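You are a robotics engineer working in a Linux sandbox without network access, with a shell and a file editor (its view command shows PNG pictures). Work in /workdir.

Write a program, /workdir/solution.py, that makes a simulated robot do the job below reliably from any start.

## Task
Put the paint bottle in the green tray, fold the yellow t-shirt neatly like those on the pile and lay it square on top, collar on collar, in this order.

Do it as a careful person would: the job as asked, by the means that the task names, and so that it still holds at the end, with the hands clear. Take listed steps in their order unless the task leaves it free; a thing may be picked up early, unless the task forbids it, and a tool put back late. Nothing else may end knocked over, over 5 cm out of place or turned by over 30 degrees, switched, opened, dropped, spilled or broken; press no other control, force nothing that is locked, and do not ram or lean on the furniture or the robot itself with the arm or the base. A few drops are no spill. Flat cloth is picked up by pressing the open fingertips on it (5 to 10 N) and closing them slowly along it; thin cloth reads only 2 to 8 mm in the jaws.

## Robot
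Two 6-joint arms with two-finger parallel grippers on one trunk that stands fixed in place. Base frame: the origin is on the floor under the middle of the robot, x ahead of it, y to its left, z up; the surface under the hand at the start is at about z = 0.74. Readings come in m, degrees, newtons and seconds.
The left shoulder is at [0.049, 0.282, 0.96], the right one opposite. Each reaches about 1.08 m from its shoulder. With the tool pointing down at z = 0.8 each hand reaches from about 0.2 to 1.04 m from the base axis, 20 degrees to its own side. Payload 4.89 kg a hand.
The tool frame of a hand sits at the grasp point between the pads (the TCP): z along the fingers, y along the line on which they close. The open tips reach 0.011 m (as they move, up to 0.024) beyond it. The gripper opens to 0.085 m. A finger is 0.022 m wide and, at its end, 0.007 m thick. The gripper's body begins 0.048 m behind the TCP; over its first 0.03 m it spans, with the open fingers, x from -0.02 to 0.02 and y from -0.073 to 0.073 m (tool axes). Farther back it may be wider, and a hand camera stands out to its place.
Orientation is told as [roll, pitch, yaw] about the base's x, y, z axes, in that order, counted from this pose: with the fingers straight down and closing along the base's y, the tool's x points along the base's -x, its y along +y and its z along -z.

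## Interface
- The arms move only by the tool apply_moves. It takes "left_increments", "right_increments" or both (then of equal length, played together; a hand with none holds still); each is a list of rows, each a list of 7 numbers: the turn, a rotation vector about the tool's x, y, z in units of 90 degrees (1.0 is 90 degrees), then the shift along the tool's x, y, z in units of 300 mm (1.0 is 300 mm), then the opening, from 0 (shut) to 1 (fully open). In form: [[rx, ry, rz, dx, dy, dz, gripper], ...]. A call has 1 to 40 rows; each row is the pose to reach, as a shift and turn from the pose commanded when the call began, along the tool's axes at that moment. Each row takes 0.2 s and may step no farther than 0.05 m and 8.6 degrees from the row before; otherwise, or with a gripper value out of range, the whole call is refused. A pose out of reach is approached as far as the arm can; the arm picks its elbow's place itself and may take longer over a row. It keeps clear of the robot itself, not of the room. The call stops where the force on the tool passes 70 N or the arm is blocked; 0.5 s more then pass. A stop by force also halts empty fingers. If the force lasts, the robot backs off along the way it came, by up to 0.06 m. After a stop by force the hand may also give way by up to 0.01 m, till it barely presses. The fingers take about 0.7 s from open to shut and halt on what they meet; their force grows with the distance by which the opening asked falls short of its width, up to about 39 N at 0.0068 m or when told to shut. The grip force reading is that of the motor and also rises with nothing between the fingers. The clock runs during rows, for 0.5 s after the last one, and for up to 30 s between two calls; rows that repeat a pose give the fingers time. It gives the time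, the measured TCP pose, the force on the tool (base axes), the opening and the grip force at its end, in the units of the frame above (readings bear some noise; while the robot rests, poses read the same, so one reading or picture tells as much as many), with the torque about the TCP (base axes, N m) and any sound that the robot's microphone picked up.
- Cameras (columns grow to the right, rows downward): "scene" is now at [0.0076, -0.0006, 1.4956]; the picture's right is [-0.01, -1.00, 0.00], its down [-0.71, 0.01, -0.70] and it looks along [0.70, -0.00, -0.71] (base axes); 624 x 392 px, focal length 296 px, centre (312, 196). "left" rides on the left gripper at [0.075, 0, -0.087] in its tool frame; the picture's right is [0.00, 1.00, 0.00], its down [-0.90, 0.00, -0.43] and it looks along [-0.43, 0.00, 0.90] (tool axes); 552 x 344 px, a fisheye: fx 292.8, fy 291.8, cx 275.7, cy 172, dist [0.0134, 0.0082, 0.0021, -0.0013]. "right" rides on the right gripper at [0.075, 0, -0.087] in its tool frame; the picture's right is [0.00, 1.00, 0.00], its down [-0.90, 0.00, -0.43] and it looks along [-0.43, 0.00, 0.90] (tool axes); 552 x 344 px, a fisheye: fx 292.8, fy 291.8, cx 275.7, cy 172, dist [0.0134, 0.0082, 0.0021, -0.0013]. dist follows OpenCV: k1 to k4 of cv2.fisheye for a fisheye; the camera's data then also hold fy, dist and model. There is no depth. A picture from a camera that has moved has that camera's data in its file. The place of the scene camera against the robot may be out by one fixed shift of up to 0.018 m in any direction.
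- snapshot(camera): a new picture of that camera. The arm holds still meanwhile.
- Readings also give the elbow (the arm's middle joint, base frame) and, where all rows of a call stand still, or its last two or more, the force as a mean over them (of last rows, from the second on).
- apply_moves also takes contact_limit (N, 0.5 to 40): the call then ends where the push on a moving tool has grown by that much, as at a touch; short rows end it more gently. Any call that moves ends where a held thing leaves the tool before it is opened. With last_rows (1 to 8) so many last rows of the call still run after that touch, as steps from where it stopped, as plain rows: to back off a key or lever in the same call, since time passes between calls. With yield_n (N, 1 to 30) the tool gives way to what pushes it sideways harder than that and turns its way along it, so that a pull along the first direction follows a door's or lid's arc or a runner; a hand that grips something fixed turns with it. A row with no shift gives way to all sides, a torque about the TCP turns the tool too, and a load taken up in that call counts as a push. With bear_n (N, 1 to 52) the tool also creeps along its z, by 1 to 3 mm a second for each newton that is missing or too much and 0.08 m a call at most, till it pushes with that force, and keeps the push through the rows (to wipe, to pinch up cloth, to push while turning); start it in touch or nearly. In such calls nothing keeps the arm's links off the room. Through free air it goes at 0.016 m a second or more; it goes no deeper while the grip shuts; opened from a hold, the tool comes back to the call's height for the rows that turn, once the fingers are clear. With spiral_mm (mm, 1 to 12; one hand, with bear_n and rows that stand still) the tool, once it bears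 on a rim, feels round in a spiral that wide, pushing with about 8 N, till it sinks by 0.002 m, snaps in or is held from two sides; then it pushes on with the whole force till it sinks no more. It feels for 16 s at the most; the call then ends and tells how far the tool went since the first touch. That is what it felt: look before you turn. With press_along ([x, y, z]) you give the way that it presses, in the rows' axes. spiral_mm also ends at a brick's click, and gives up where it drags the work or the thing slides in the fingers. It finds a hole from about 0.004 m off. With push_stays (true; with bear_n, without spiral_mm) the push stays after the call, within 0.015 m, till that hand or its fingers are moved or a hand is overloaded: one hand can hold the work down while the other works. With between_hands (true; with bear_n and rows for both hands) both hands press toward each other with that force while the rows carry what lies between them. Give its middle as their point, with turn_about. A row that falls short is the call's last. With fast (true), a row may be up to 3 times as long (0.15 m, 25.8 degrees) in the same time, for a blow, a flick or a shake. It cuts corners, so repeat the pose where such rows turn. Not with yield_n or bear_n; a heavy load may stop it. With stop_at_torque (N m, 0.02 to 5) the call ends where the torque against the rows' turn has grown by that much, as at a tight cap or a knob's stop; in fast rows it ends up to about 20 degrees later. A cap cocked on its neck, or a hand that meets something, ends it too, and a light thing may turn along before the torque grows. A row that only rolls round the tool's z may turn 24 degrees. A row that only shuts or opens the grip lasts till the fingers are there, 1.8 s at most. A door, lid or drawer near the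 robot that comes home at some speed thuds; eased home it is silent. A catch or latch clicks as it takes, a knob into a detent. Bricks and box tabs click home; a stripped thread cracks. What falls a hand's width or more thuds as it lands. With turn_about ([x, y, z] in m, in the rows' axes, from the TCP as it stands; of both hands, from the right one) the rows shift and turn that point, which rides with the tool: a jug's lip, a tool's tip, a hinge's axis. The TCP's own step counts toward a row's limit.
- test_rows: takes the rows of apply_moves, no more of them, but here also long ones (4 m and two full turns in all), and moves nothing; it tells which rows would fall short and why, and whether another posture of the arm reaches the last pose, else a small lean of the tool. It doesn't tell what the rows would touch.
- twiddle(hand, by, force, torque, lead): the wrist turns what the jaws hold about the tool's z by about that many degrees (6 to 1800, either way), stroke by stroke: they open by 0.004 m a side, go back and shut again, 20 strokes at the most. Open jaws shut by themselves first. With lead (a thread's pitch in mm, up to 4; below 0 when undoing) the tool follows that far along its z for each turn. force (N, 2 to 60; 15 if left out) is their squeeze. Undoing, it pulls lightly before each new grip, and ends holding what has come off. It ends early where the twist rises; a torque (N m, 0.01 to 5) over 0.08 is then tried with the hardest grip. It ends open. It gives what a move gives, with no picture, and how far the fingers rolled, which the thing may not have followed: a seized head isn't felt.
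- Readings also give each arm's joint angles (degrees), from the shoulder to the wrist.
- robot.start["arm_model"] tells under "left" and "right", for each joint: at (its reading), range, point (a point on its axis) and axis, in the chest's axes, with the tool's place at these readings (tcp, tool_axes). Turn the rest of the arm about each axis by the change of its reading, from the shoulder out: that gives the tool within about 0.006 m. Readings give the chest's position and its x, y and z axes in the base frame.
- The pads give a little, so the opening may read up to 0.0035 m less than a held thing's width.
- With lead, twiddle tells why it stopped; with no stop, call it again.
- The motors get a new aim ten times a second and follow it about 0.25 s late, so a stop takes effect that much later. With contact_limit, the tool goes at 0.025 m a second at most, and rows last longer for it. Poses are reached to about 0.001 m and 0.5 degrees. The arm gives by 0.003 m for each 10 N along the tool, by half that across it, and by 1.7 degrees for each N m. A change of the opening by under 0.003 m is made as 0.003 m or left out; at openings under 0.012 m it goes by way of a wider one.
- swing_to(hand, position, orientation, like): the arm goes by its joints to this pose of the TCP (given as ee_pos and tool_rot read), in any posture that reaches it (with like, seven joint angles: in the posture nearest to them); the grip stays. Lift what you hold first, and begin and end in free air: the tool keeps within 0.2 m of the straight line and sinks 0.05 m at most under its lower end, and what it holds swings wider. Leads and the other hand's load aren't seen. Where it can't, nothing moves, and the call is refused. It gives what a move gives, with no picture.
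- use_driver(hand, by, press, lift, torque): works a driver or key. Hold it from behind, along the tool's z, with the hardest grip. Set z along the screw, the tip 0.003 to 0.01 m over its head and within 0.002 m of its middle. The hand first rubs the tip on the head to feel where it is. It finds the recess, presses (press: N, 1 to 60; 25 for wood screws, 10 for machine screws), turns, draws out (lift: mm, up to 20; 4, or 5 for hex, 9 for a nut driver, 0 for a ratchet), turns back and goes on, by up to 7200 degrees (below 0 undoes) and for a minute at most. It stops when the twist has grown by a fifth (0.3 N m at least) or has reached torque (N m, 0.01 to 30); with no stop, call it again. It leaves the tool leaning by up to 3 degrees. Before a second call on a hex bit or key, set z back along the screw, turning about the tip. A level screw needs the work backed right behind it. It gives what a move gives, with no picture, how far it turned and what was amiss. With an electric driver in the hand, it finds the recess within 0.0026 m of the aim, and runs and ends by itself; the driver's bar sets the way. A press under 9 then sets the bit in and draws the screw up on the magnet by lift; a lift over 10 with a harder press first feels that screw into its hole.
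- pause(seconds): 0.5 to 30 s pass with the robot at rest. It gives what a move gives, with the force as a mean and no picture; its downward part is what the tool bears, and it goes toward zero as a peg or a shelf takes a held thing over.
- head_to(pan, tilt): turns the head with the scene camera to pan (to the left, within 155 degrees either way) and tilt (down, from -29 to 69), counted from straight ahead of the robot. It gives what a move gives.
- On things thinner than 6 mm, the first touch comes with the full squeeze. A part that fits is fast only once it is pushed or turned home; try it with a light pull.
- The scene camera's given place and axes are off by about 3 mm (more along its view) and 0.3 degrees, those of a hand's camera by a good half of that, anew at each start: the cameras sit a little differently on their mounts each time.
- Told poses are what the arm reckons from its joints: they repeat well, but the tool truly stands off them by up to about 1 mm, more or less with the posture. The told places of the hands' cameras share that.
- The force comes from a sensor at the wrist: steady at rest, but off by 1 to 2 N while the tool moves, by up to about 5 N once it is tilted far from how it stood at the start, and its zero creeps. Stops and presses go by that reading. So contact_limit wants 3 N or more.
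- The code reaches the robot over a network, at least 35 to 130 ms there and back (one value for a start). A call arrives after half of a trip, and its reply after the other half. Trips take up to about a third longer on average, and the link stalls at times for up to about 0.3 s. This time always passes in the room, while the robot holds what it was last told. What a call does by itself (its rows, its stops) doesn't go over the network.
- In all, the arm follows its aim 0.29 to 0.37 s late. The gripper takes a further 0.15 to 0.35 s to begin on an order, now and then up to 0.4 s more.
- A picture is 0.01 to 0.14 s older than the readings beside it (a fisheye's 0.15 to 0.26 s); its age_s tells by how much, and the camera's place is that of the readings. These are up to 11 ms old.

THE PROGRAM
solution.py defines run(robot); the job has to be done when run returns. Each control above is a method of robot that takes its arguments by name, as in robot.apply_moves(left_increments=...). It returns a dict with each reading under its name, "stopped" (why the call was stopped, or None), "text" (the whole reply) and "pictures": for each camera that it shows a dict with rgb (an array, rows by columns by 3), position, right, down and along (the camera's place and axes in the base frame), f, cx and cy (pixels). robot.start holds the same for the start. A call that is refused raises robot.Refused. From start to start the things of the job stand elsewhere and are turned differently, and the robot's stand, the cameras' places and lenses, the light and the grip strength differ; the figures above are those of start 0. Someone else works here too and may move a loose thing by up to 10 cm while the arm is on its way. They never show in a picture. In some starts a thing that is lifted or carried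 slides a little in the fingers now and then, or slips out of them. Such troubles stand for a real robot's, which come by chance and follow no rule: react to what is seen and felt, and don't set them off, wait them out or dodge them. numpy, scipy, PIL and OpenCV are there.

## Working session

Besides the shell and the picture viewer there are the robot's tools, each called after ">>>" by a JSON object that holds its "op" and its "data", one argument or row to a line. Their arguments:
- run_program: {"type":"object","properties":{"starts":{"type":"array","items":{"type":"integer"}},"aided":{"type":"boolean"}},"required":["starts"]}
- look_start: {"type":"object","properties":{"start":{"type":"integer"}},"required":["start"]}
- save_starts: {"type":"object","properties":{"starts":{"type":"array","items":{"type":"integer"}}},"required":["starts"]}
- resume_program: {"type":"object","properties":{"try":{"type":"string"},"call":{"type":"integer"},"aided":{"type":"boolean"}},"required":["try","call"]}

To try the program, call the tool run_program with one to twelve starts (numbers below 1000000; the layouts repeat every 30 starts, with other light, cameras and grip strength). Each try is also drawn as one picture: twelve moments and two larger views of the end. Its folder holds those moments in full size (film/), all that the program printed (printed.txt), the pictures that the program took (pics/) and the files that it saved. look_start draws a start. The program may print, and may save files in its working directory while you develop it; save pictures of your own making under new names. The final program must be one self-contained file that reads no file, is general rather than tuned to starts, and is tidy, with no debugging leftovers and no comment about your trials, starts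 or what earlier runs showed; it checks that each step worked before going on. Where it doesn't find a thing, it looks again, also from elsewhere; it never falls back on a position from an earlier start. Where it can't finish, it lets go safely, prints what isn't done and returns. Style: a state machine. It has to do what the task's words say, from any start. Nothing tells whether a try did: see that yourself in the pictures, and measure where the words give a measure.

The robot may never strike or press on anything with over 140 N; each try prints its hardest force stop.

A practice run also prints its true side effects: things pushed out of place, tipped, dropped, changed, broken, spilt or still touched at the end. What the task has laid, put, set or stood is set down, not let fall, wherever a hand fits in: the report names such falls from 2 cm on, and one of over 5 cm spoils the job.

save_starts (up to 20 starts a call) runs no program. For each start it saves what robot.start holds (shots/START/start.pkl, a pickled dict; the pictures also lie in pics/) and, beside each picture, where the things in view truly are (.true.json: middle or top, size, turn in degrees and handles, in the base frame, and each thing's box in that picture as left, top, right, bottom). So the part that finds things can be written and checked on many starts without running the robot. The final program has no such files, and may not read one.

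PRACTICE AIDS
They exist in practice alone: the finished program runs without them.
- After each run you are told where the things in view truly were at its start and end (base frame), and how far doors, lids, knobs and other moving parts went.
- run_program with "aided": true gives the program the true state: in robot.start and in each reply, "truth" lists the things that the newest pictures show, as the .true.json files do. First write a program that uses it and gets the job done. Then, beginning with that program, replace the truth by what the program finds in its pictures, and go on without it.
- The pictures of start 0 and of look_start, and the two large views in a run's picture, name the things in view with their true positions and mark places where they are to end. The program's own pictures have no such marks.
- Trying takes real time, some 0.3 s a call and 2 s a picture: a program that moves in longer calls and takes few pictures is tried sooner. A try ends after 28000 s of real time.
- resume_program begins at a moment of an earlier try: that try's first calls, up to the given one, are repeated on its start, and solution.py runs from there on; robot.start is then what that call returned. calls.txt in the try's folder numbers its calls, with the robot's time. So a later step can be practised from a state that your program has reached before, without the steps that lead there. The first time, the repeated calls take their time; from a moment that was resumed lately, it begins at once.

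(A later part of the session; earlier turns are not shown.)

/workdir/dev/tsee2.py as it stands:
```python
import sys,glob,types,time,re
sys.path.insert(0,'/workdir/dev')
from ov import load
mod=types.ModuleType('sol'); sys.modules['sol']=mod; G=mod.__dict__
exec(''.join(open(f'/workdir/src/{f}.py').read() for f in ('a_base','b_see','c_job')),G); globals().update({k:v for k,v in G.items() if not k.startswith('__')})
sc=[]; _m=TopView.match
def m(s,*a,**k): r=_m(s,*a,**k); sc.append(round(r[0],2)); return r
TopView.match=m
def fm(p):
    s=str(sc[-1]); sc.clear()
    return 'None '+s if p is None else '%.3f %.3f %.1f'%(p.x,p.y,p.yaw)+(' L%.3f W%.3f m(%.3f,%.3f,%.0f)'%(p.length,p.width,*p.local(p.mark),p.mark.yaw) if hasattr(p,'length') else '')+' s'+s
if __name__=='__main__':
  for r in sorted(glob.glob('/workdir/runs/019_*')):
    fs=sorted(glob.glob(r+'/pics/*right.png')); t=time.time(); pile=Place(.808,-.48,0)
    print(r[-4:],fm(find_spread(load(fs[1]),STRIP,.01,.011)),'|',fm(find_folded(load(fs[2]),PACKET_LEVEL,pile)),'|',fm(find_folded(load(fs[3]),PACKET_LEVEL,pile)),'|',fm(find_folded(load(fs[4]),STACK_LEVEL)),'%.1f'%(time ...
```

```bash
cd /workdir; cat src/a_base.py
```

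```text
"""Put the paint bottle in the green tray, fold the yellow t-shirt and lay it on the pile.

The shirt stays face up throughout. Both hands fold its sides under, then its lower half. The
right hand slides the packet behind the pile's collar end and draws it up onto the pile by its
fold. Each state of the job begins with a look at what the state before it has left.
"""
from collections import Counter
from dataclasses import dataclass, replace
from typing import NamedTuple

import cv2
import numpy as np
from scipy.spatial.transform import Rotation

UP = np.array([0.0, 0.0, 1.0])
TABLE = 0.74

HANDS = ("left", "right")
SIDE = {"left": 1, "right": -1}
ARM_BASE = {hand: np.array([0.06, 0.42 * SIDE[hand], 0.96]) for hand in HANDS}
ARM_SPAN = 0.81
ARM_OFFSET = 0.134
WRIST_RANGE = 169
TOOL_DOWN = np.diag([-1.0, 1.0, -1.0])
CAMERA_IN_TOOL = np.array([0.075, 0.0, -0.087])
OPEN = 0.085
TRAVEL_HEIGHT = TABLE + 0.19
CLOTH_FORCE = 6


class Setback(Exception):
    """A step went wrong in a way that a new look and another try may mend."""


class Impasse(Exception):
    """The job cannot go on."""


# ------------------------------------------------------------------------------------- geometry

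def heading(degrees):
    return np.array([np.cos(np.radians(degrees)), np.sin(np.radians(degrees)), 0.0])


def bearing(vector):
    return np.degrees(np.arctan2(vector[1], vector[0]))


def wrap(degrees):
    return (degrees + 180) % 360 - 180


@dataclass(frozen=True, order=True)
class Place:
    """A frame on the table: u runs along its yaw, v to the left of that."""
    x: float
    y: float
    yaw: float

    def at(self, u=0.0, v=0.0, height=0.0):
        origin = np.array([self.x, self.y, TABLE + height])
        return origin + u * heading(self.yaw) + v * heading(self.yaw + 90)

    def moved(self, u=0.0, v=0.0):
        return Place(*self.at(u, v)[:2], self.yaw)

    def facing(self, yaw):
        return Place(self.x, self.y, wrap(yaw))

    def local(self, other):
        offset = other.at() - self.at()
        return offset @ heading(self.yaw), offset @ heading(self.yaw + 90)

    def distance(self, other):
        return np.hypot(*self.local(other))

    def lean(self, degrees, toward=0.0):
        return degrees * heading(self.yaw + toward)


class Pose(NamedTuple):
    """A hand's pose. The yaw is not wrapped, so it also tells which way the wrist is wound.

    The lean is a level vector: the fingers are tipped toward it by its length in degrees.
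    """
    tcp: np.ndarray
    yaw: float
    lean: np.ndarray
    gap: float

    @property
    def axes(self):
        tip_over = Rotation.from_rotvec(np.radians(np.cross(self.lean, UP)))
        return (tip_over * Rotation.from_euler("z", self.yaw, degrees=True)).as_matrix() @ TOOL_DOWN

    def shifted(self, offset):
        return self._replace(tcp=self.tcp + offset)

    def withdrawn(self, length):
        return self.shifted(-length * self.axes[:, 2])

    def opened(self, gap):
        return self._replace(gap=gap)

    def closed_by(self, share):
        """With the fingers shut by a share and their ends kept at the same depth."""
        gap = self.gap * (1 - share)
        return self.opened(gap).withdrawn(finger_length(gap) - finger_length(self.gap))

    def toward(self, other, share):
        return Pose(*(a + share * (b - a) for a, b in zip(self, other)))


def finger_length(gap):
    """How far the finger ends reach beyond the TCP."""
    return 0.024 - 2.65 * max(0.0, gap - 0.015) ** 2


def tips_at(point, yaw, lean, gap=0.0):
    """The pose that has the finger ends' middle over a point and their lowest edge at its height."""
    pose = Pose(point, yaw, lean, gap).withdrawn(finger_length(gap))
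    slope = np.abs(pose.axes[2])
    return pose.shifted((0.011 * slope[0] + 0.007 * slope[1]) * UP)


def azimuth(hand, point):
    """The direction of the plane that the arm bends in when its wrist is over a point."""
    way = point - ARM_BASE[hand]
    return bearing(way) + SIDE[hand] * np.degrees(np.arcsin(min(1.0, ARM_OFFSET / np.hypot(*way[:2]))))


def camera_on_top(hand, direction, lean):
    """Yaw and lean that tip the fingers toward a direction with the camera on their upper side."""
    return direction + SIDE[hand] * 180, lean * heading(direction)


def outward(hand, point, lean):
    """The same, tipped away from the shoulder."""
    return camera_on_top(hand, azimuth(hand, point) - SIDE[hand] * 15, lean)


def overstretch(hand, pose):
    """By how much the way to the first wrist joint is longer than the upper arm and forearm."""
    fingers = pose.axes[:, 2]
    wrist = pose.tcp - 0.242 * fingers
    across = heading(azimuth(hand, wrist) + 90)
    link = np.cross(fingers, across)
    joint = wrist - 0.1 * link / np.linalg.norm(link) + SIDE[hand] * ARM_OFFSET * across
    return np.linalg.norm(joint - ARM_BASE[hand]) - ARM_SPAN


def reaches(hand, *poses):
    return all(overstretch(hand, pose) <= 0
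               and abs(azimuth(hand, pose.withdrawn(0.242).tcp) - pose.yaw) <= WRIST_RANGE for pose in poses)


def first_in_reach(hand, paths):
    """The first of some lists of poses that the hand reaches throughout, or None."""
    return next((path for path in paths if reaches(hand, *path)), None)


def raised(hand, pose, rise):
    """The pose higher up, and drawn in if the reach needs it."""
    pose = pose.shifted(rise * UP)
    return pose.shifted(-1.2 * max(0.0, overstretch(hand, pose)) * heading(azimuth(hand, pose.tcp)))


def above(hand, pose):
    return raised(hand, pose, max(0.0, TRAVEL_HEIGHT - pose.tcp[2]))


# ----------------------------------------------------------------------------------------- arms

class Arms:
    """Plays paths of absolute poses through the robot's relative rows."""

    def __init__(self, robot):
        self.robot = robot
        self.reading = robot.start
        self.pose = {hand: Pose(UP, 0.0, 0 * UP, min(OPEN, self.gap(hand))) for hand in HANDS}
        for hand in HANDS:
            self.measure(hand)

    def gap(self, hand):
        return self.reading[hand + "_finger_gap"]

    def measure(self, hand):
        """Take the measured pose for the commanded one."""
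        tcp = np.array(self.reading[hand + "_ee_pos"])
        turn = Rotation.from_euler("xyz", self.reading[hand + "_tool_rot"], degrees=True)
        fingers = turn.apply(-UP)
        lean = np.degrees(np.arccos(min(1.0, -fingers[2]))) * heading(bearing(fingers))
        level = Rotation.from_rotvec(np.radians(np.cross(UP, lean))) * turn
        wound = azimuth(hand, tcp - 0.242 * fingers) + SIDE[hand] * self.reading[hand + "_joint angles"][-1]
        yaw = wound + wrap(bearing(level.apply(heading(0))) - wound)
        self.pose[hand] = Pose(tcp, yaw, lean, self.pose[hand].gap)

    def row(self, hand, pose):
        start = self.pose[hand]
        turn = Rotation.from_matrix(start.axes.T @ pose.axes).as_rotvec() / (np.pi / 2)
        shift = start.axes.T @ (pose.tcp - start.tcp) / 0.3
        return [float(x) for x in (*turn, *shift, np.clip(pose.gap / OPEN, 0, 1))]

    def move(self, *legs, step=0.04, turn=7.5, **options):
        """Go through legs, each {hand: pose}. Returns why the move was stopped, or None."""
        now = {hand: self.pose[hand] for hand in HANDS if any(hand in leg for leg in legs)}
        path = []
        for leg in legs:
            goal = {**now, **leg}
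            rows = max(max(np.linalg.norm(goal[h].tcp - now[h].tcp) / step,
                           (abs(goal[h].yaw - now[h].yaw) + np.linalg.norm(goal[h].lean - now[h].lean)) / turn)
                       for h in now)
            rows = max(1, int(np.ceil(rows)))
            path += [{h: now[h].toward(goal[h], (k + 1) / rows) for h in now} for k in range(rows)]
            now = goal
        for first in range(0, len(path), 40):
            part = path[first:first + 40]
            increments = {h + "_increments": [self.row(h, poses[h]) for poses in part] for h in now}
            self.reading = self.robot.apply_moves(**increments, **options)
            self.pose.update(part[-1])
            if self.reading["stopped"]:
                break
        for hand in now:
            missed = np.linalg.norm(self.pose[hand].tcp - self.reading[hand + "_ee_pos"]) > 0.008
            if missed or self.reading["stopped"] or "bear_n" in options:
                self.measure(hand)
        return self.reading["stopped"]

    def go(self, *legs, **options):
        """A move that is meant to run to its end."""
        stopped = self.move(*legs, **options)
        if stopped:
            raise Setback(stopped)

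    def travel(self, **poses):
        """Bring empty hands over everything to poses in free air, in turn. A hand with none parks."""
        legs = [{hand: above(hand, self.pose[hand]) for hand in HANDS}]
        for hand in HANDS:
            if hand not in poses:
                spot = np.array([0.55, 0.5 * SIDE[hand], TABLE + 0.26])
                legs.append({hand: Pose(spot, 60.0 * SIDE[hand], 0 * UP, OPEN)})
        self.go(*legs, *[{hand: above(hand, pose)} for hand, pose in poses.items()], poses)

    def picture(self, hand):
        self.reading = self.robot.pause(seconds=0.5)
        self.measure(hand)
        return self.robot.snapshot(camera=hand)["pictures"][hand]

    def look_down(self, place, height):
        """A picture from as nearly above a place as a hand can bring its camera."""
        hand = "left" if place.y > 0.1 else "right"
        for short in np.arange(0.0, 0.5, 0.01):
            camera = place.at(height=height) - short * heading(bearing(place.at() - ARM_BASE[hand]))
            pose = Pose(camera, *outward(hand, camera, 15 + np.degrees(np.arctan2(short, height))), OPEN)
            pose = pose.shifted(-pose.axes @ CAMERA_IN_TOOL)
            if reaches(hand, pose):
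                self.travel(**{hand: pose})
                return self.picture(hand)
        raise Impasse("a thing is too far away to look at")

    def press(self, poses, force=CLOTH_FORCE):
        """Come down on cloth at poses that just touch it, and bear on it."""
        self.go(*[{h: raised(h, pose, rise) for h, pose in poses.items()} for rise in (0.05, 0.015, 0.0)])
        self.go(*[poses] * 3, bear_n=force)

    def pinch(self, poses, drift=0 * UP):
        """Press the open fingertips on cloth and close them along it, their middle going by drift."""
        self.press(poses)
        for _ in range(2):
            start = {h: self.pose[h].opened(min(poses[h].gap, self.gap(h))) for h in poses}
            rows = int(max(pose.gap for pose in start.values()) / 0.006) + 1
            shares = np.minimum(1.0, np.arange(1, rows + 3) / rows)
            legs = [{h: pose.closed_by(share).shifted(share * drift + 0.0002 * k * pose.axes[:, 1])
                     for h, pose in start.items()} for k, share in enumerate(shares)]
            if not self.move(*legs, bear_n=CLOTH_FORCE):
                break
            drift = 0 * UP
        self.check_cloth(poses)

    def check_cloth(self, hands):
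        if not all(0.0015 < self.gap(hand) < 0.02 for hand in hands):
            raise Setback("the cloth is not in the fingers")

    def release(self, hands, back, gap=0.04):
        """Open the fingers while they draw back out of the fold that they have laid, then rise."""
        start = {hand: self.pose[hand] for hand in hands}
        stages = [(1 / 3, 0.001), (2 / 3, 0.002), (1, 0.003), (1, 0.005), (1, 0.008), (1, 0.06)]
        self.go(*[{h: pose.shifted(share * back + rise * UP).opened(share * gap) for h, pose in start.items()}
                  for share, rise in stages], step=0.025)

    def let_go(self):
        """Lower whatever is held till it rests, open the fingers and rise."""
        for hand in HANDS:
            self.measure(hand)
        holding = [hand for hand in HANDS if self.pose[hand].gap < 0.001 < self.gap(hand)]
        if holding:
            self.move({h: self.pose[h].shifted((TABLE + 0.03 - self.pose[h].tcp[2]) * UP) for h in holding},
                      step=0.01, contact_limit=5)
        self.move(*[{h: self.pose[h].opened(max(0.06, self.pose[h].gap)) for h in HANDS}] * 4)
        self.move({hand: above(hand, self.pose[hand]) for hand in HANDS})
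```

```bash
cd /workdir; cat src/b_see.py
```

```text
# ------------------------------------------------------------------------------------ perception

def mirrored(half, middle=0.0):
    return np.array(half + [(u, -v) for u, v in reversed(half)]) - (middle, 0.0)


# Outlines as (u, v) about their middles. The hem lies HEM before the shirt's middle.
HEM = 0.178
SLEEVE_END = 0.215
COLLAR = [(0.345, 0.055), (0.356, 0.047), (0.343, 0.025)]
SHIRT = mirrored([(0.0, 0.135), (0.204, 0.135), (0.19, 0.172), (0.266, SLEEVE_END), (0.336, 0.08)] + COLLAR, HEM)
STRIP = mirrored([(0.0, 0.078), (0.337, 0.073)] + COLLAR, HEM)
PACKET = mirrored([(-0.086, 0.068), (-0.074, 0.079), (0.064, 0.081), (0.078, 0.066)])
TRAY = mirrored([(-0.075, 0.055), (0.075, 0.055)])

# How high the outlines of the folded things lie.
PACKET_LEVEL, PILE_LEVEL, STACK_LEVEL = 0.012, 0.033, 0.048

# The bottle's parts from the foot up: heights and radii at both ends, and whether the part is red.
BOTTLE_RADIUS = 0.019
BOTTLE_PARTS = [((0.0, 0.012), (0.019, 0.019), True), ((0.012, 0.061), (0.0195, 0.0195), False),
                ((0.061, 0.066), (0.019, 0.019), True), ((0.066, 0.082), (0.019, 0.013), True),
                ((0.082, 0.1), (0.013, 0.013), False)]


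@dataclass(frozen=True, order=True)
class Bottle(Place):
    """The bottle's middle; if it lies, the yaw points to its cap."""
    upright: bool


@dataclass(frozen=True, order=True)
class Folded(Place):
    """The middle of a folded shirt, with the yaw toward its collar, its size and its print."""
    length: float
    width: float
    mark: Place


def project(picture, points):
    """Where points lie in a picture of a hand's fisheye camera."""
    offset = points - np.array(picture["position"])
    x, y, z = (offset @ np.array(picture[axis]) for axis in ("right", "down", "along"))
    radius = np.hypot(x, y) + 1e-9
    angle = np.arctan2(radius, z)
    scale = angle * np.polyval([*picture["dist"][::-1], 1.0], angle ** 2) / radius
    column = picture["cx"] + picture["f"] * x * scale
    row = picture["cy"] + picture["fy"] * y * scale
    return (column - 0.5).astype(np.float32), (row - 0.5).astype(np.float32)


class TopView:
    """A picture redrawn on a square of a level plane, with rows along u and columns along v."""

    def __init__(self, picture, place, half, height, pixel=0.002):
        self.place, self.height, self.pixel, self.middle = place, height, pixel, int(round(half / pixel))
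        steps = (np.arange(2 * self.middle + 1) - self.middle) * pixel
        self.u, self.v = np.meshgrid(steps, steps, indexing="ij")
        points = place.at(self.u[..., None], self.v[..., None], height)
        smooth = cv2.GaussianBlur(np.asarray(picture["rgb"], np.float32), (0, 0), 0.7)
        red, green, blue = cv2.split(cv2.remap(smooth, *project(picture, points), cv2.INTER_LINEAR))
        self.warmth, self.blueness = red - green, blue - red
        self.redness = np.maximum(0, red - 2 * green + np.minimum(green, blue))
        self.green = (green > red + 25) & (green > blue + 15)
        self.table = (blue > red + 12) & (blue > 60) & ~self.green
        light = np.median(blue[self.table]) if self.table.any() else 150
        self.cloth = (red > blue - 4) & (red > 0.9 * green) & (green > 0.78 * red) & (red > 0.7 * light)

    def spot(self, row, column):
        return self.place.moved((row - self.middle) * self.pixel, (column - self.middle) * self.pixel)

    def fill(self, points, half):
        """A mask of the given half width in pixels with a polygon of (u, v) about its middle."""
        corners = np.round((points[:, ::-1] / self.pixel + half) * 16).astype(np.int32)
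        return cv2.fillPoly(np.zeros((2 * half + 1,) * 2, np.uint8), [corners], 1, shift=4)

    def peak(self, evidence, template, allowed=True):
        response = cv2.filter2D(evidence, -1, template, borderType=cv2.BORDER_CONSTANT) * allowed
        row, column = np.unravel_index(np.argmax(response), response.shape)
        return float(response[row, column]), self.spot(row, column)

    def match(self, inside, outline, yaws, slack, allowed=True):
        """Fit an outline to the border between a mask and the table. Gives (score up to 1, place)."""
        evidence = inside.astype(np.float32) - self.table
        half = int((np.linalg.norm(outline, axis=1).max() + 3 * slack) / self.pixel)

        def attempt(yaw):
            turn = Rotation.from_euler("z", yaw - self.place.yaw, degrees=True).as_matrix()[:2, :2]
            mask = self.fill(outline @ turn.T, half)
            depth = (cv2.distanceTransform(mask, cv2.DIST_L2, 5)
                     - cv2.distanceTransform(1 - mask, cv2.DIST_L2, 5)) * self.pixel / slack
            template = depth * np.exp(-depth ** 2 / 2)
            score, spot = self.peak(evidence, template / np.abs(template).sum(), allowed)
            return score, spot.facing(yaw)

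        coarse = max(attempt(yaw) for yaw in yaws)[1].yaw
        near = [attempt(coarse + turn) for turn in range(-5, 6)]
        curve = np.polyfit(range(-5, 6), [score for score, _ in near], 2)
        return attempt(coarse + np.clip(-curve[1] / (2 * curve[0]), -5, 5)) if curve[0] < 0 else max(near)

    def cloth_border(self):
        """The u and v of the border of the largest patch of cloth."""
        mask = cv2.morphologyEx(self.cloth.astype(np.uint8), cv2.MORPH_OPEN, np.ones((5, 5)))
        borders = cv2.findContours(mask, cv2.RETR_EXTERNAL, cv2.CHAIN_APPROX_NONE)[0]
        columns, rows = max(borders, key=cv2.contourArea)[:, 0].T
        return self.u[rows, columns], self.v[rows, columns]


def below_camera(picture):
    return Place(*picture["position"][:2], 0.0)


def find_spread(picture, outline, height, slack):
    """The middle of the flat shirt or of the strip, with the yaw toward the collar."""
    view = TopView(picture, below_camera(picture), 0.6, height, 0.004)
    rough = view.match(view.cloth, outline, range(0, 360, 6), 0.013)[1]
    view = TopView(picture, rough, 0.28, height)
    score, place = view.match(view.cloth, outline, [rough.yaw], slack)
    return place if score > 0.6 else None


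def find_print(picture, near, height):
    """The middle between the red and the blue hand, with the yaw toward the collar."""
    view = TopView(picture, near, 0.07, height, 0.001)
    on_cloth = cv2.morphologyEx(view.cloth.astype(np.uint8), cv2.MORPH_CLOSE, np.ones((41, 41))) > 0
    palm = cv2.getStructuringElement(cv2.MORPH_ELLIPSE, (23, 23)).astype(np.float32)
    central = on_cloth & (np.hypot(view.u, view.v) < 0.062)
    (red_score, red), (blue_score, blue) = (view.peak(tint, palm / palm.sum(), central)
                                            for tint in (view.warmth, view.blueness))
    if min(red_score, blue_score) < 12 or not 0.035 < red.distance(blue) < 0.065:
        return None
    return Place(*(red.at() + blue.at())[:2] / 2, wrap(bearing(red.at() - blue.at()) - 90))


def find_folded(picture, height, not_at=None):
    view = TopView(picture, below_camera(picture), 0.62, height, 0.004)
    allowed = True
    if not_at:
        u, v = view.place.local(not_at)
        allowed = np.hypot(view.u - u, view.v - v) > 0.13
    rough = view.match(view.cloth, PACKET, range(0, 180, 6), 0.013, allowed)[1]
    mark = find_print(picture, rough, height + 0.008)
    if mark is None:
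        return None
    view = TopView(picture, rough.facing(mark.yaw), 0.14, height, 0.001)
    score, place = view.match(view.cloth, PACKET, mark.yaw + np.arange(-12, 13, 4), 0.011)
    if score < 0.55:
        return None
    u, v = TopView(picture, place, 0.14, height, 0.001).cloth_border()
    fold, collar = u[np.abs(v) < 0.02].min(), u.max()
    return Folded(*place.at((fold + collar) / 2)[:2], place.yaw, collar - fold, np.ptp(v), mark)


def find_tray(picture, least=0.6):
    """The tray's middle, with the yaw along its long side."""
    view = TopView(picture, below_camera(picture), 0.6, 0.014, 0.003)
    score, tray = view.match(view.green, TRAY, range(0, 180, 8), 0.008)
    return tray if score > least else None


def bottle_parts(picture, bottle, height):
    """The outlines of the bottle's parts as seen on a level plane, farthest first."""
    camera = np.array(picture["position"])
    along, across = (UP, heading(bottle.yaw)) if bottle.upright else (heading(bottle.yaw), UP)
    foot = bottle.at() if bottle.upright else bottle.at(-0.05, 0, BOTTLE_RADIUS)
    angles = np.linspace(0, 2 * np.pi, 20, endpoint=False)[:, None]
    ring = np.cos(angles) * across + np.sin(angles) * np.cross(along, across)
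    parts = []
    for ends, radii, red in BOTTLE_PARTS:
        rays = np.vstack([foot + end * along + radius * ring for end, radius in zip(ends, radii)]) - camera
        flat = camera + rays * (TABLE + height - camera[2]) / rays[:, 2:] - bottle.at()
        hull = cv2.convexHull(flat[:, :2].astype(np.float32))[:, 0]
        parts.append((np.linalg.norm(rays.mean(axis=0)), hull, red))
    return [part[1:] for part in sorted(parts, key=lambda part: -part[0])]


def match_bottle(picture, view, guess):
    """Shift a guess to where the view's red fits the bottle's best. Gives (correlation, bottle)."""
    half = int(0.07 / view.pixel)
    template = np.zeros((2 * half + 1,) * 2, np.float32)
    for hull, red in bottle_parts(picture, guess, view.height):
        template[view.fill(hull, half) > 0] = red
    response = cv2.matchTemplate(view.redness, cv2.GaussianBlur(template, (0, 0), 1.0), cv2.TM_CCOEFF_NORMED)
    row, column = np.unravel_index(np.argmax(response), response.shape)
    spot = view.spot(row + half, column + half)
    return float(response[row, column]), Bottle(spot.x, spot.y, guess.yaw, guess.upright)


def find_bottle(picture):
    """Try a standing and a lying bottle at each red patch of about the right size."""
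    view = TopView(picture, below_camera(picture), 0.5, 0.04)
    patches = cv2.dilate((view.redness > 55).astype(np.uint8), np.ones((7, 7)))
    _, _, stats, middles = cv2.connectedComponentsWithStats(patches)
    fits = [(0.0, None)]
    for area, (column, row) in zip(stats[1:, cv2.CC_STAT_AREA], middles[1:]):
        if 100 < area < 2500:
            spot = view.spot(row, column)
            for upright, height, yaws in ((True, 0.06, [0]), (False, BOTTLE_RADIUS, range(-180, 180, 10))):
                wide = TopView(picture, spot, 0.12, height)
                rough = max(match_bottle(picture, wide, Bottle(spot.x, spot.y, yaw, upright)) for yaw in yaws)[1]
                fits.append(match_bottle(picture, TopView(picture, rough.facing(0), 0.08, height, 0.001), rough))
    score, bottle = max(fits, key=lambda fit: fit[0])
    return bottle if score > 0.8 else None
```

```bash
cd /workdir; cat src/c_job.py
```

```text
# ---------------------------------------------------------------------------------------- paths

GRIP_HEIGHT = 0.065
TRAY_FLOOR = 0.004
CARRY_LOW, CARRY_OVER_RIM = 0.025, 0.04

# For each hand: how far from the hem it holds, the fold lines to the right and left of the
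# shirt's middle there, and the way it leans to keep clear of the other hand.
SIDE_FOLDS = {"left": (0.018, 0.071, 0.084, -45), "right": (0.316, 0.074, 0.078, 15)}
SIDE_DRIFT = (-0.02, -0.015)

# The cross fold: where the hands pinch and how widely, and how high and far they take the cloth.
HALF_U, HALF_V, HALF_GAP = 0.17, 0.046, 0.065
HALF_SLIDE, HALF_LIFT, HALF_FORTH, HALF_BACK = 0.0, 0.10, 0.02, 0.17

# The packet passes this far beside the pile's middle, and then behind the pile.
LANE = 0.19
BERTHS = (0.225, 0.21, 0.2, 0.195)
LANE_PRESS = 0.0

DRAW_BITE, DRAW_GAP, DRAW_HEIGHT = 0.03, 0.046, 0.108


def bottle_hold(hand, place, lean, height=0.0):
    """The pose that holds the upright bottle with its foot at a height over a place."""
    point = place.at(height=GRIP_HEIGHT + height)
    return Pose(point, *outward(hand, point, lean), 0.0)


def bottle_carrier(bottle, goals):
    """The hand and lean that take the bottle to the first goal that can be reached, and that goal."""
    for goal in goals:
        for lean in (25, 35, 45, 55):
            for hand in ("right", "left"):
                if reaches(hand, *(bottle_hold(hand, place, lean, CARRY_OVER_RIM) for place in (bottle, goal))):
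                    return hand, lean, goal
    raise Impasse("the paint bottle is out of reach")


def righting_paths(hand, bottle):
    """Grips and goals for a lying bottle: to stand it up, or else to turn its cap toward the arm."""
    point, away = bottle.at(height=0.024), azimuth(hand, bottle.at())
    to_foot = away + wrap(bottle.yaw + 180 - away)
    for winding in (180, -180):
        if abs(to_foot - away) < 70:
            yield [Pose(point, to_foot + winding, 45 * heading(to_foot), 0.0),
                   Pose(bottle.at(height=0.052), away, 45 * heading(away), 0.0)]
    turn = away + 30 * np.sign(to_foot - away) - to_foot
    for winding in (0, 180, -180):
        yield [Pose(point, to_foot + winding, 0 * UP, 0.0), Pose(point, to_foot + winding + turn, 0 * UP, 0.0)]


def side_path(hand, shirt, shift, lean):
    """Pinch on the right fold line, hang the shirt, lay its left flap down and turn it over that.

    The right flap hangs below the fingers and so ends up underneath as well.
    """
    u, right, left, toward = SIDE_FOLDS[hand]
    hem = shirt.moved(-HEM)
    first, last = hem.lean(lean), hem.lean(30, toward)
    crease = shift + left
    hang = crease - (SLEEVE_END - left) - 0.04
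    top, width = 0.212 + right, right + left - 0.024
    points = [(hang, top - 0.02), (hang - 0.005, top), (hang + 0.01, top - 0.022), (crease + 0.012, width + 0.003)]
    points += [(crease - (width + 0.005) * np.sin(angle), 0.012 + (width - 0.012) * np.cos(angle))
               for angle in np.radians(np.arange(10, 91, 10))]
    return [tips_at(hem.at(u, -right, 0.004), hem.yaw, first, 0.04),
            tips_at(hem.at(u, 0.01 - right, 0.06), hem.yaw, 0.6 * first + 0.4 * last),
            tips_at(hem.at(u, 0.03 - right, 0.15), hem.yaw, last),
            *(tips_at(hem.at(u + SIDE_DRIFT[0], v, height), hem.yaw, last) for v, height in points)]


def side_paths(shirt, bottle, pile):
    """Both hands' paths and the strip's place, with room beside it for the cross fold."""
    least, most = shirt.local(pile)[1] + 0.26, shirt.local(bottle)[1] - 0.24
    wanted = np.clip(0.0, least - SIDE_DRIFT[1], most - SIDE_DRIFT[1])
    for shift in wanted + np.array(sorted(np.arange(-0.1, 0.05, 0.01), key=abs)):
        strip = shirt.moved(SIDE_DRIFT[0], SIDE_DRIFT[1] + shift)
        for lean in range(8, 33, 2):
            paths = {"left": side_path("left", shirt, shift, max(8, lean - 6)),
                     "right": side_path("right", shirt, shift, lean)}
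            if all(reaches(hand, *paths[hand], *half_path(hand, strip)) for hand in HANDS):
                return paths, strip
    raise Impasse("the t-shirt is out of reach")


def half_path(hand, strip):
    """Pinch halfway along the strip, lift it and lay the collar half back over the lower one."""
    hem, v, yaw = strip.moved(-HEM), HALF_V * SIDE[hand], strip.yaw - 90 * SIDE[hand]
    inward = strip.lean(28, -90 * SIDE[hand])
    start = HALF_U + HALF_SLIDE
    end = start + HALF_FORTH - HALF_BACK
    points = [(start, 0.006, 14)] * bool(HALF_SLIDE) + [
        (start, 0.05, 14), (start + 0.3 * HALF_FORTH, HALF_LIFT, 18), (start + HALF_FORTH, HALF_LIFT, 18),
        (end + HALF_LIFT + 0.01, HALF_LIFT - 0.005, 22), (end + 0.025, 0.04, 22), (end, 0.018, 22)]
    return [tips_at(hem.at(HALF_U - 0.03, 0.1 * SIDE[hand], 0.12), yaw, inward, HALF_GAP),
            tips_at(hem.at(HALF_U, v, 0.004), yaw, inward, HALF_GAP),
            *(tips_at(hem.at(u, v, height), yaw, inward + strip.lean(lean)) for u, height, lean in points)]


def slide_path(places, u=0.0, most_lean=44):
    """The open right hand on the packet at each of its places, turning with it; None if out of reach."""
    def path(lean, aside):
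        turn = azimuth("right", places[0].at(u)) + aside - places[0].yaw
        return [tips_at(place.at(u, 0, 0.006), *camera_on_top("right", place.yaw + turn, lean), OPEN)
                for place in places]

    return first_in_reach("right", (path(lean, aside) for lean in range(26, most_lean + 1, 2)
                                    for aside in range(12, 70, 4)))


def draw_path(packet, pile, most_lean=26):
    """Pinch the packet's fold and draw it up on the pile, high enough not to drag the pile along."""
    fold = packet.moved(DRAW_BITE - packet.length / 2)
    end = DRAW_BITE - 0.01 - pile.length / 2

    def path(lean):
        poses = [(fold.at(0, 0, 0.025), max(15, lean + 2)), (fold.at(-0.01, 0, 0.8 * DRAW_HEIGHT), 30),
                 (pile.at(0.12, 0, DRAW_HEIGHT), 30), (pile.at(0, 0, DRAW_HEIGHT), 30),
                 (pile.at(end + 0.02, 0, 0.072), 30), (pile.at(end, 0, 0.058), 45)]
        return [tips_at(fold.at(-DRAW_GAP / 2, 0, 0.004), fold.yaw - 90, fold.lean(lean), DRAW_GAP),
                tips_at(fold.at(0, 0, 0.006), fold.yaw - 90, fold.lean(lean)),
                *(tips_at(point, pile.yaw - 90, pile.lean(tilt)) for point, tilt in poses)]

    return first_in_reach("right", map(path, range(8, most_lean + 1, 2)))


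def berths(pile, packet):
    """How far behind the pile's middle the packet turns into the lane, and where it stops."""
    def drawable(u):
        there = replace(packet, **vars(pile.moved(u)))
        return slide_path([there], most_lean=28) and draw_path(there, pile, most_lean=16)

    stop = next(filter(drawable, BERTHS[:-2]), BERTHS[-3])
    entry = next((u for u in BERTHS if u <= stop and slide_path([pile.moved(u, LANE)], most_lean=28)), BERTHS[-1])
    return entry, stop


# ------------------------------------------------------------------------------------------ job

TABLE_VIEWS = [Place(0.8, y, 0.0) for y in (-0.1, -0.45, 0.25, -0.7, 0.5)]
MOST_VISITS = 7


class Job:
    """Each state is a method that returns the next state, or None when the job is done."""

    def __init__(self, robot):
        self.arms = Arms(robot)
        self.not_done = ["put the paint bottle in the tray", "fold the t-shirt", "lay the t-shirt on the pile"]
        self.seen = {}
        self.finders = {
            "paint bottle": (find_bottle, 0.3),
            "tray": (find_tray, 0.3),
            "flat t-shirt": (lambda picture: find_spread(picture, SHIRT, 0.004, 0.008), 0.47),
            "strip": (lambda picture: find_spread(picture, STRIP, 0.01, 0.011), 0.47),
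            "packet": (lambda picture: find_folded(picture, PACKET_LEVEL, self.seen["pile"]), 0.32),
            "pile": (lambda picture: find_folded(picture, PILE_LEVEL, self.seen.get("packet")), 0.34),
            "stack": (lambda picture: find_folded(picture, STACK_LEVEL), 0.36)}

    def locate(self, name):
        """Look from above where a thing is expected, then from around there, then all along the table."""
        find, height = self.finders[name]
        near = self.seen[name].facing(0)
        for place in [near, near.moved(0.02, 0.08), near.moved(-0.06, -0.08), *TABLE_VIEWS]:
            found = find(self.arms.look_down(place, height if place is near else height + 0.07))
            if found and found.distance(place) > 0.035:
                found = find(self.arms.look_down(found, height)) or found
            if found:
                self.seen[name] = found
                return found
        raise Impasse(f"no {name} was found")

    def survey(self):
        missing = ["paint bottle", "tray", "flat t-shirt", "pile"]
        for height in (0.47, 0.36):
            for place in TABLE_VIEWS:
                picture = self.arms.look_down(place, height)
                self.seen.update({name: self.finders[name][0](picture) for name in missing})
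                missing = [name for name in missing if self.seen[name] is None]
                if not missing:
                    return self.move_bottle
        raise Impasse(f"no {' and no '.join(missing)} was found")

    # The bottle

    def bottle_in_tray(self):
        tray, bottle = self.locate("tray"), self.locate("paint bottle")
        u, v = tray.local(bottle)
        return bottle.upright and abs(u) < 0.055 and abs(v) < 0.035

    def move_bottle(self):
        if self.bottle_in_tray():
            self.not_done.pop(0)
            return self.fold_sides
        tray, bottle = self.seen["tray"], self.seen["paint bottle"]
        if not bottle.upright:
            return self.right_bottle
        halfway = bottle.moved(*np.divide(bottle.local(tray), 2))
        hand, lean, goal = bottle_carrier(bottle, [tray, halfway])
        self.grip_bottle(hand, bottle_hold(hand, bottle, lean))
        self.carry(hand, bottle_hold(hand, bottle, lean, CARRY_LOW))
        if goal is tray:
            self.seen["paint bottle"] = goal = self.carry_over_tray(hand, lean)
        else:
            self.carry(hand, bottle_hold(hand, goal, lean, CARRY_LOW))
        self.set_down(hand, bottle_hold(hand, goal, lean, TRAY_FLOOR))
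        return self.move_bottle

    def right_bottle(self):
        bottle = self.seen["paint bottle"]
        hand = "left" if bottle.y > 0 else "right"
        path = first_in_reach(hand, righting_paths(hand, bottle))
        if path is None:
            raise Impasse("the paint bottle lies out of reach")
        grip, goal = path
        self.grip_bottle(hand, grip)
        self.carry(hand, grip.shifted((goal.tcp[2] - grip.tcp[2] + 0.02) * UP), goal.shifted(0.02 * UP))
        self.set_down(hand, goal)
        return self.move_bottle

    def grip_bottle(self, hand, grip):
        """Look once more from close by, then come in along the fingers and close them."""
        self.arms.travel(**{hand: grip.opened(OPEN).withdrawn(0.11)})
        bottle = find_bottle(self.arms.picture(hand))
        if bottle and bottle.distance(self.seen["paint bottle"]) > 0.012:
            self.seen["paint bottle"] = bottle
            raise Setback("the paint bottle is no longer where it was")
        self.arms.go({hand: grip.opened(OPEN)}, step=0.01, contact_limit=7)
        self.carry(hand, grip)

    def carry(self, hand, *poses, **options):
        stopped = self.arms.move(*({hand: pose} for pose in poses), **{"step": 0.03, **options})
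        self.seen["paint bottle"] = Place(*self.arms.pose[hand].tcp[:2], 0.0)
        if stopped and "contact_limit" not in options or not 0.022 < self.arms.gap(hand) < 0.045:
            raise Setback(stopped or "the paint bottle is not in the fingers")

    def carry_over_tray(self, hand, lean):
        """Carry the bottle low, so that it stays standing if it slips, and follow the tray by sight."""
        tray = self.seen["tray"]
        short = tray.facing(bearing(self.arms.pose[hand].tcp - tray.at()))
        short = short.moved(min(0.14, short.distance(self.seen["paint bottle"])))
        self.carry(hand, bottle_hold(hand, short, lean, CARRY_LOW), bottle_hold(hand, short, lean, CARRY_OVER_RIM))
        for _ in range(4):
            tray = self.seen["tray"] = find_tray(self.arms.picture(hand), least=0.35) or tray
            if tray.distance(self.seen["paint bottle"]) < 0.012:
                break
            if not reaches(hand, bottle_hold(hand, tray, lean, CARRY_OVER_RIM)):
                raise Setback("the tray is out of this hand's reach")
            self.carry(hand, bottle_hold(hand, tray, lean, CARRY_OVER_RIM))
        return self.seen["paint bottle"]

    def set_down(self, hand, pose):
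        self.carry(hand, pose.shifted(-0.006 * UP), step=0.003, contact_limit=4)
        resting = self.arms.pose[hand]
        self.arms.go({hand: resting.opened(0.045)}, {hand: resting.opened(0.075)},
                     {hand: resting.opened(0.075).withdrawn(0.11)})

    # The shirt

    def follow(self, paths, step):
        """Take cloth that the hands hold along their paths together."""
        self.arms.go(*(dict(zip(paths, poses)) for poses in zip(*paths.values())), step=step)
        self.arms.check_cloth(paths)

    def fold_sides(self):
        shirt = self.locate("flat t-shirt")
        paths, self.seen["strip"] = side_paths(shirt, self.seen["paint bottle"], self.seen["pile"])
        grips = {hand: path.pop(0) for hand, path in paths.items()}
        self.arms.travel(right=raised("right", grips["right"], 0.1),
                         left=raised("left", grips["left"].shifted(shirt.at(-0.04, 0.03) - shirt.at()), 0.1))
        self.arms.pinch(grips)
        self.follow(paths, 0.025)
        self.arms.release(HANDS, -0.0225 * heading(shirt.yaw + 90), 0.045)
        return self.fold_in_half

    def fold_in_half(self):
        strip = self.locate("strip")
        paths = {hand: half_path(hand, strip) for hand in ("right", "left")}
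        self.arms.travel(**{hand: path.pop(0) for hand, path in paths.items()})
        self.arms.pinch({hand: path.pop(0) for hand, path in paths.items()})
        self.follow(paths, 0.025)
        self.arms.release(HANDS, -0.02 * heading(strip.yaw) + 0.007 * UP)
        self.seen["packet"] = strip.moved(HALF_SLIDE + HALF_FORTH - HALF_BACK + 0.05)
        return self.check_fold

    def check_fold(self):
        packet, pile = self.locate("packet"), self.locate("pile")
        if max(abs(packet.length - pile.length), abs(packet.width - pile.width)) < 0.03:
            self.not_done.pop(0)
        return self.slide_packet

    def slide_packet(self):
        """Slide the packet past the pile's side and in behind its collar end."""
        pile, packet = self.seen["pile"], self.locate("packet")
        entry, stop = berths(pile, packet)
        u, v = pile.local(packet)
        if abs(v) < 0.015 and -0.012 < u - stop < 0.02 and abs(wrap(packet.yaw - pile.yaw)) < 7:
            return self.stack_packet
        if v < 0.1:
            places, press = [packet, pile.moved(stop)], 0.0
        elif u > entry - 0.03:
            places, press = [packet, pile.moved(entry, v), pile.moved(stop)], 0.0
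        else:
            places, press = [packet, pile.moved(entry, LANE)], LANE_PRESS
        path = slide_path(places, press) or slide_path(places) or slide_path(places, -0.03)
        if path is None:
            raise Impasse("the place behind the pile is out of reach")
        self.arms.travel(right=raised("right", path[0], 0.06))
        self.arms.press({"right": path[0]})
        sunk = self.arms.pose["right"].tcp - path[0].tcp - 0.003 * UP
        self.seen["packet"] = places[-1]
        self.arms.go(*({"right": pose.shifted(sunk)} for pose in path[1:]), step=0.015, turn=4)
        return self.slide_packet

    def stack_packet(self):
        packet, pile = self.seen["packet"], self.locate("pile")
        path = draw_path(packet, pile)
        if path is None:
            raise Impasse("the packet is out of reach")
        self.arms.travel(right=raised("right", path[0], 0.07))
        self.arms.pinch({"right": path[0]}, (DRAW_GAP / 2 - 0.002) * heading(packet.yaw))
        self.follow({"right": path[2:]}, 0.015)
        self.arms.release(["right"], -0.026 * heading(pile.yaw) + 0.012 * UP)
        self.seen["stack"] = pile
        return self.check_stack

    def check_stack(self):
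        stack, pile, packet = self.locate("stack"), self.seen["pile"], self.seen["packet"]
        off = np.subtract(stack.local(stack.mark), packet.local(packet.mark))
        excess = max(abs(stack.length - pile.length), abs(stack.width - pile.width))
        if excess > 0.03 or np.abs(off).max() > 0.015:
            raise Impasse("the t-shirt does not lie square on the pile")
        self.not_done.pop()
        return None


def run(robot):
    job = Job(robot)
    state, visits = job.survey, Counter()
    try:
        while state:
            visits[state] += 1
            if visits[state] > MOST_VISITS:
                raise Impasse(f"{state.__name__} keeps failing")
            try:
                state = state()
            except Setback as setback:
                print(f"Trying again: {setback}")
                job.arms.let_go()
    except (Impasse, robot.Refused) as reason:
        print(f"Giving up: {reason}")
        job.arms.let_go()
    job.arms.travel()
    print("Not done: " + "; ".join(job.not_done) if job.not_done else "Done.")
```

```bash
cd /workdir; cat dev/wrap.py dev/v20.py dev/vsmoke.py; cat dev/sheet2.py; ls runs | grep 022; ls runs/022_start2443 runs/022_start2443/film
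```

```text
# ---- dev wrapper
import os, time, traceback
_log = open("log.txt", "w"); _T0 = time.time(); START = int(os.getcwd().split("start")[-1].split("_")[0])
def log(*a): _log.write(" ".join(str(x) for x in a) + "\n"); _log.flush()
def _where(): return ">".join(f.name for f in traceback.extract_stack()[:-2] if f.name not in ("run", "go", "move", "_run", "<module>", "_move", "_locate", "main") and "solution" in f.filename)
_om = Arms.move
def _move(s, *a, **k):
    r = _om(s, *a, **k); d = s.reading; w = _where()
    if r or not w.endswith("travel"):
        log("  mv %.1f" % d["t"], w, r, "|", " | ".join(f"{h[0]} {d[h+'_ee_pos']} {d[h+'_tool_rot']} F{d[h+'_force']} g{d[h+'_finger_gap']}" for h in HANDS if any(h in l for l in a)), "SOUND" if "thud" in d["text"] else "")
    return r
Arms.move = _move
def _fmt(p): return "None" if p is None else " ".join(f"{k}={_fmt(v) if isinstance(v, Place) else round(float(v), 4)}" for k, v in vars(p).items())
_TN = {"paint bottle": "paint bottle", "tray": "green tray", "pile": "folded yellow t-shirt"}
def _truth(r, name):
    tr = r.get("truth") or []; tr = tr if isinstance(tr, list) else tr["things"]
    return [{k: t[k] for k in ("centre", "yaw", "tilt", "own_corners", "neck", "top_z", "size") if k in t} for t in tr if t["name"] == _TN.get(name, "yellow t-shirt")]
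_ol = Job.locate; _N = [0]
def _save(tag, r):
    import pickle; _N[0] += 1
    p = next(iter(r["pictures"].values())); pickle.dump(p, open("v%02d_%s.pkl" % (_N[0], tag.replace(" ", "")), "wb"))
def _locate(s, name):
    try: r = _ol(s, name)
    finally: _save(name, SNAP[0])
    log("SEE %.1f (%.0f s)" % (s.arms.reading["t"], time.time() - _T0), _N[0], name, _fmt(r), "TRUE", _truth(SNAP[0], name), _truth(SNAP[0], "pile") if name == "stack" else "")
    return r
Job.locate = _locate
def side_look(job, tag):
    pile = job.seen["pile"]; yaw = pile.yaw
    job.arms.travel(right=Pose(pile.at(-0.12, 0, 0.2), yaw, pile.lean(20), OPEN))
    job.arms.go({"right": Pose(pile.at(-0.17, 0, 0.07), yaw, pile.lean(75), OPEN)})
    job.arms.picture("right"); _save(tag, SNAP[0]); log("SIDE", tag, _truth(SNAP[0], "s"))
    job.arms.go({"right": Pose(pile.at(-0.14, 0, 0.2), yaw, pile.lean(20), OPEN)})
_run = run
SNAP = [None]
class _Spy:
    def __init__(s, r): s._r = r
    def __getattr__(s, k): return getattr(s._r, k)
    def snapshot(s, **k): SNAP[0] = s._r.snapshot(**k); return SNAP[0]
def run(robot):
    robot = _Spy(robot)
    try: variant(START)
    except NameError: pass
    try: _run(robot)
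    except Exception: log(traceback.format_exc()); raise
    log("END real", time.time() - _T0)
def variant(n):
    g = globals(); k = n // 30 % 4
    g.update([dict(), dict(HALF_SLIDE=0.04, LANE_PRESS=0.03), dict(HALF_V=0.044, HALF_GAP=0.07, HALF_LIFT=0.14, HALF_FORTH=0.07, HALF_BACK=0.195, LANE_PRESS=0.03), dict(HALF_V=0.048, HALF_GAP=0.06, HALF_LIFT=0.095, HALF_SLIDE=0.04)][k])
    log("variant", k)
_cs = Job.check_stack
def check_stack(s):
    s.locate("stack"); side_look(s, "sideA"); pile = s.seen["pile"]
    for gap, u in ((0.03, -0.06), (OPEN, -0.06)):
        p = tips_at(pile.at(u, 0, 0.078), pile.yaw, pile.lean(8), gap)
        s.arms.travel(right=raised("right", p, 0.04)); s.arms.press({"right": p}, 12)
    side_look(s, "sideB")
    return _cs(s)
Job.check_stack = check_stack
def fold_sides(s):
    s.locate("flat t-shirt"); s.locate("pile"); raise Impasse("smoke")
Job.fold_sides = fold_sides
"""sheet2.py NNN col...   col = name[:index] of a saved look; one tile per run and col, in the found frame"""
import sys,glob,pickle,re,os
sys.path.insert(0,'/workdir/dev')
from tsee2 import *
from PIL import Image
LEV=dict(strip=.01,packet=.012,pile=.033,stack=.048)
def sees(r):
    out=[]
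    for l in open(r+'/log.txt'):
        m=re.match(r'SEE \S+ \(\d+ s\) (\d+) (.+?) x=(\S+) y=(\S+) yaw=(\S+)',l)
        if m: out.append((int(m[1]),m[2],Place(*map(float,m.groups()[2:]))))
    return out
def tile(r,col,half=.12,px=.0009):
    name,_,i=col.partition(':'); i=int(i or -1); n=int(2*half/px); fs=sorted(glob.glob(f'{r}/v*_{name}.pkl'))
    if not -len(fs)<=i<len(fs): return np.zeros((n,n,3),np.uint8)
    pic=pickle.load(open(fs[i],'rb')); k=int(os.path.basename(fs[i])[1:3])
    if name.startswith('side'): im=cv2.resize(np.ascontiguousarray(pic['rgb'][::-1,::-1][60:330,130:420]),(n,n))
    else:
        S=sees(r); p=[s[2] for s in S if s[0]<=k and s[1]==('pile' if name=='stack' else name)] or [S[-1][2]]; p=p[-1]
        if name=='strip': half,px=half*1.7,px*1.7
        t=half-np.arange(n)*px; U,V=np.meshgrid(t,t,indexing='ij')
        im=cv2.remap(np.ascontiguousarray(pic['rgb']),*project(pic,p.at(U[...,None],V[...,None],LEV[name])),cv2.INTER_CUBIC)
        im=(255*(im/255.)**1.6).astype(np.uint8)
        for e,c in ((0,(255,0,255)),(.025,(0,255,255))):
            a,b=(.178 if name=='strip' else .089)+e,.0815+e; cv2.rectangle(im,(int((half-b)/px),int((half-a)/px)),(int((half+b)/px),int((half+a)/px)),c,1)
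    cv2.putText(im,r.split('start')[-1]+' '+col,(3,n-4),0,.45,(255,255,255),1); return im
if __name__=='__main__':
    runs=sorted(glob.glob(f'/workdir/runs/{sys.argv[1]}_*'),key=lambda p:int(p.split('start')[-1].split('_')[0])); rows=[]
    for i in range(0,len(runs),6):
        for col in sys.argv[2:]:
            row=[tile(r,col) for r in runs[i:i+6]]; rows.append(np.hstack(row+[row[0]*0]*(6-len(row))))
    Image.fromarray(np.vstack(rows)).save('/workdir/pics/o.png')
022_start2424
022_start2427
022_start2429
022_start2443
022_start2448
022_start2451
022_start2468
022_start2476
022_start2479
022_start2495
022_start2500
022_start2502
runs/022_start2443:
calls.txt
film
film.png
log.txt
pics
printed.txt
solution.py
v01_tray.pkl
v02_paintbottle.pkl
v03_tray.pkl
v04_paintbottle.pkl
v05_flatt-shirt.pkl
v06_strip.pkl
v07_packet.pkl
v08_pile.pkl
v09_packet.pkl
v10_packet.pkl
v11_packet.pkl
v12_pile.pkl
v13_stack.pkl
v14_sideA.pkl
v15_sideB.pkl
v16_stack.pkl

runs/022_start2443/film:
00_0s.png
01_17s.png
02_41s.png
03_60s.png
04_87s.png
05_101s.png
06_131s.png
07_158s.png
08_187s.png
09_211s.png
10_250s.png
11_276s.png
```

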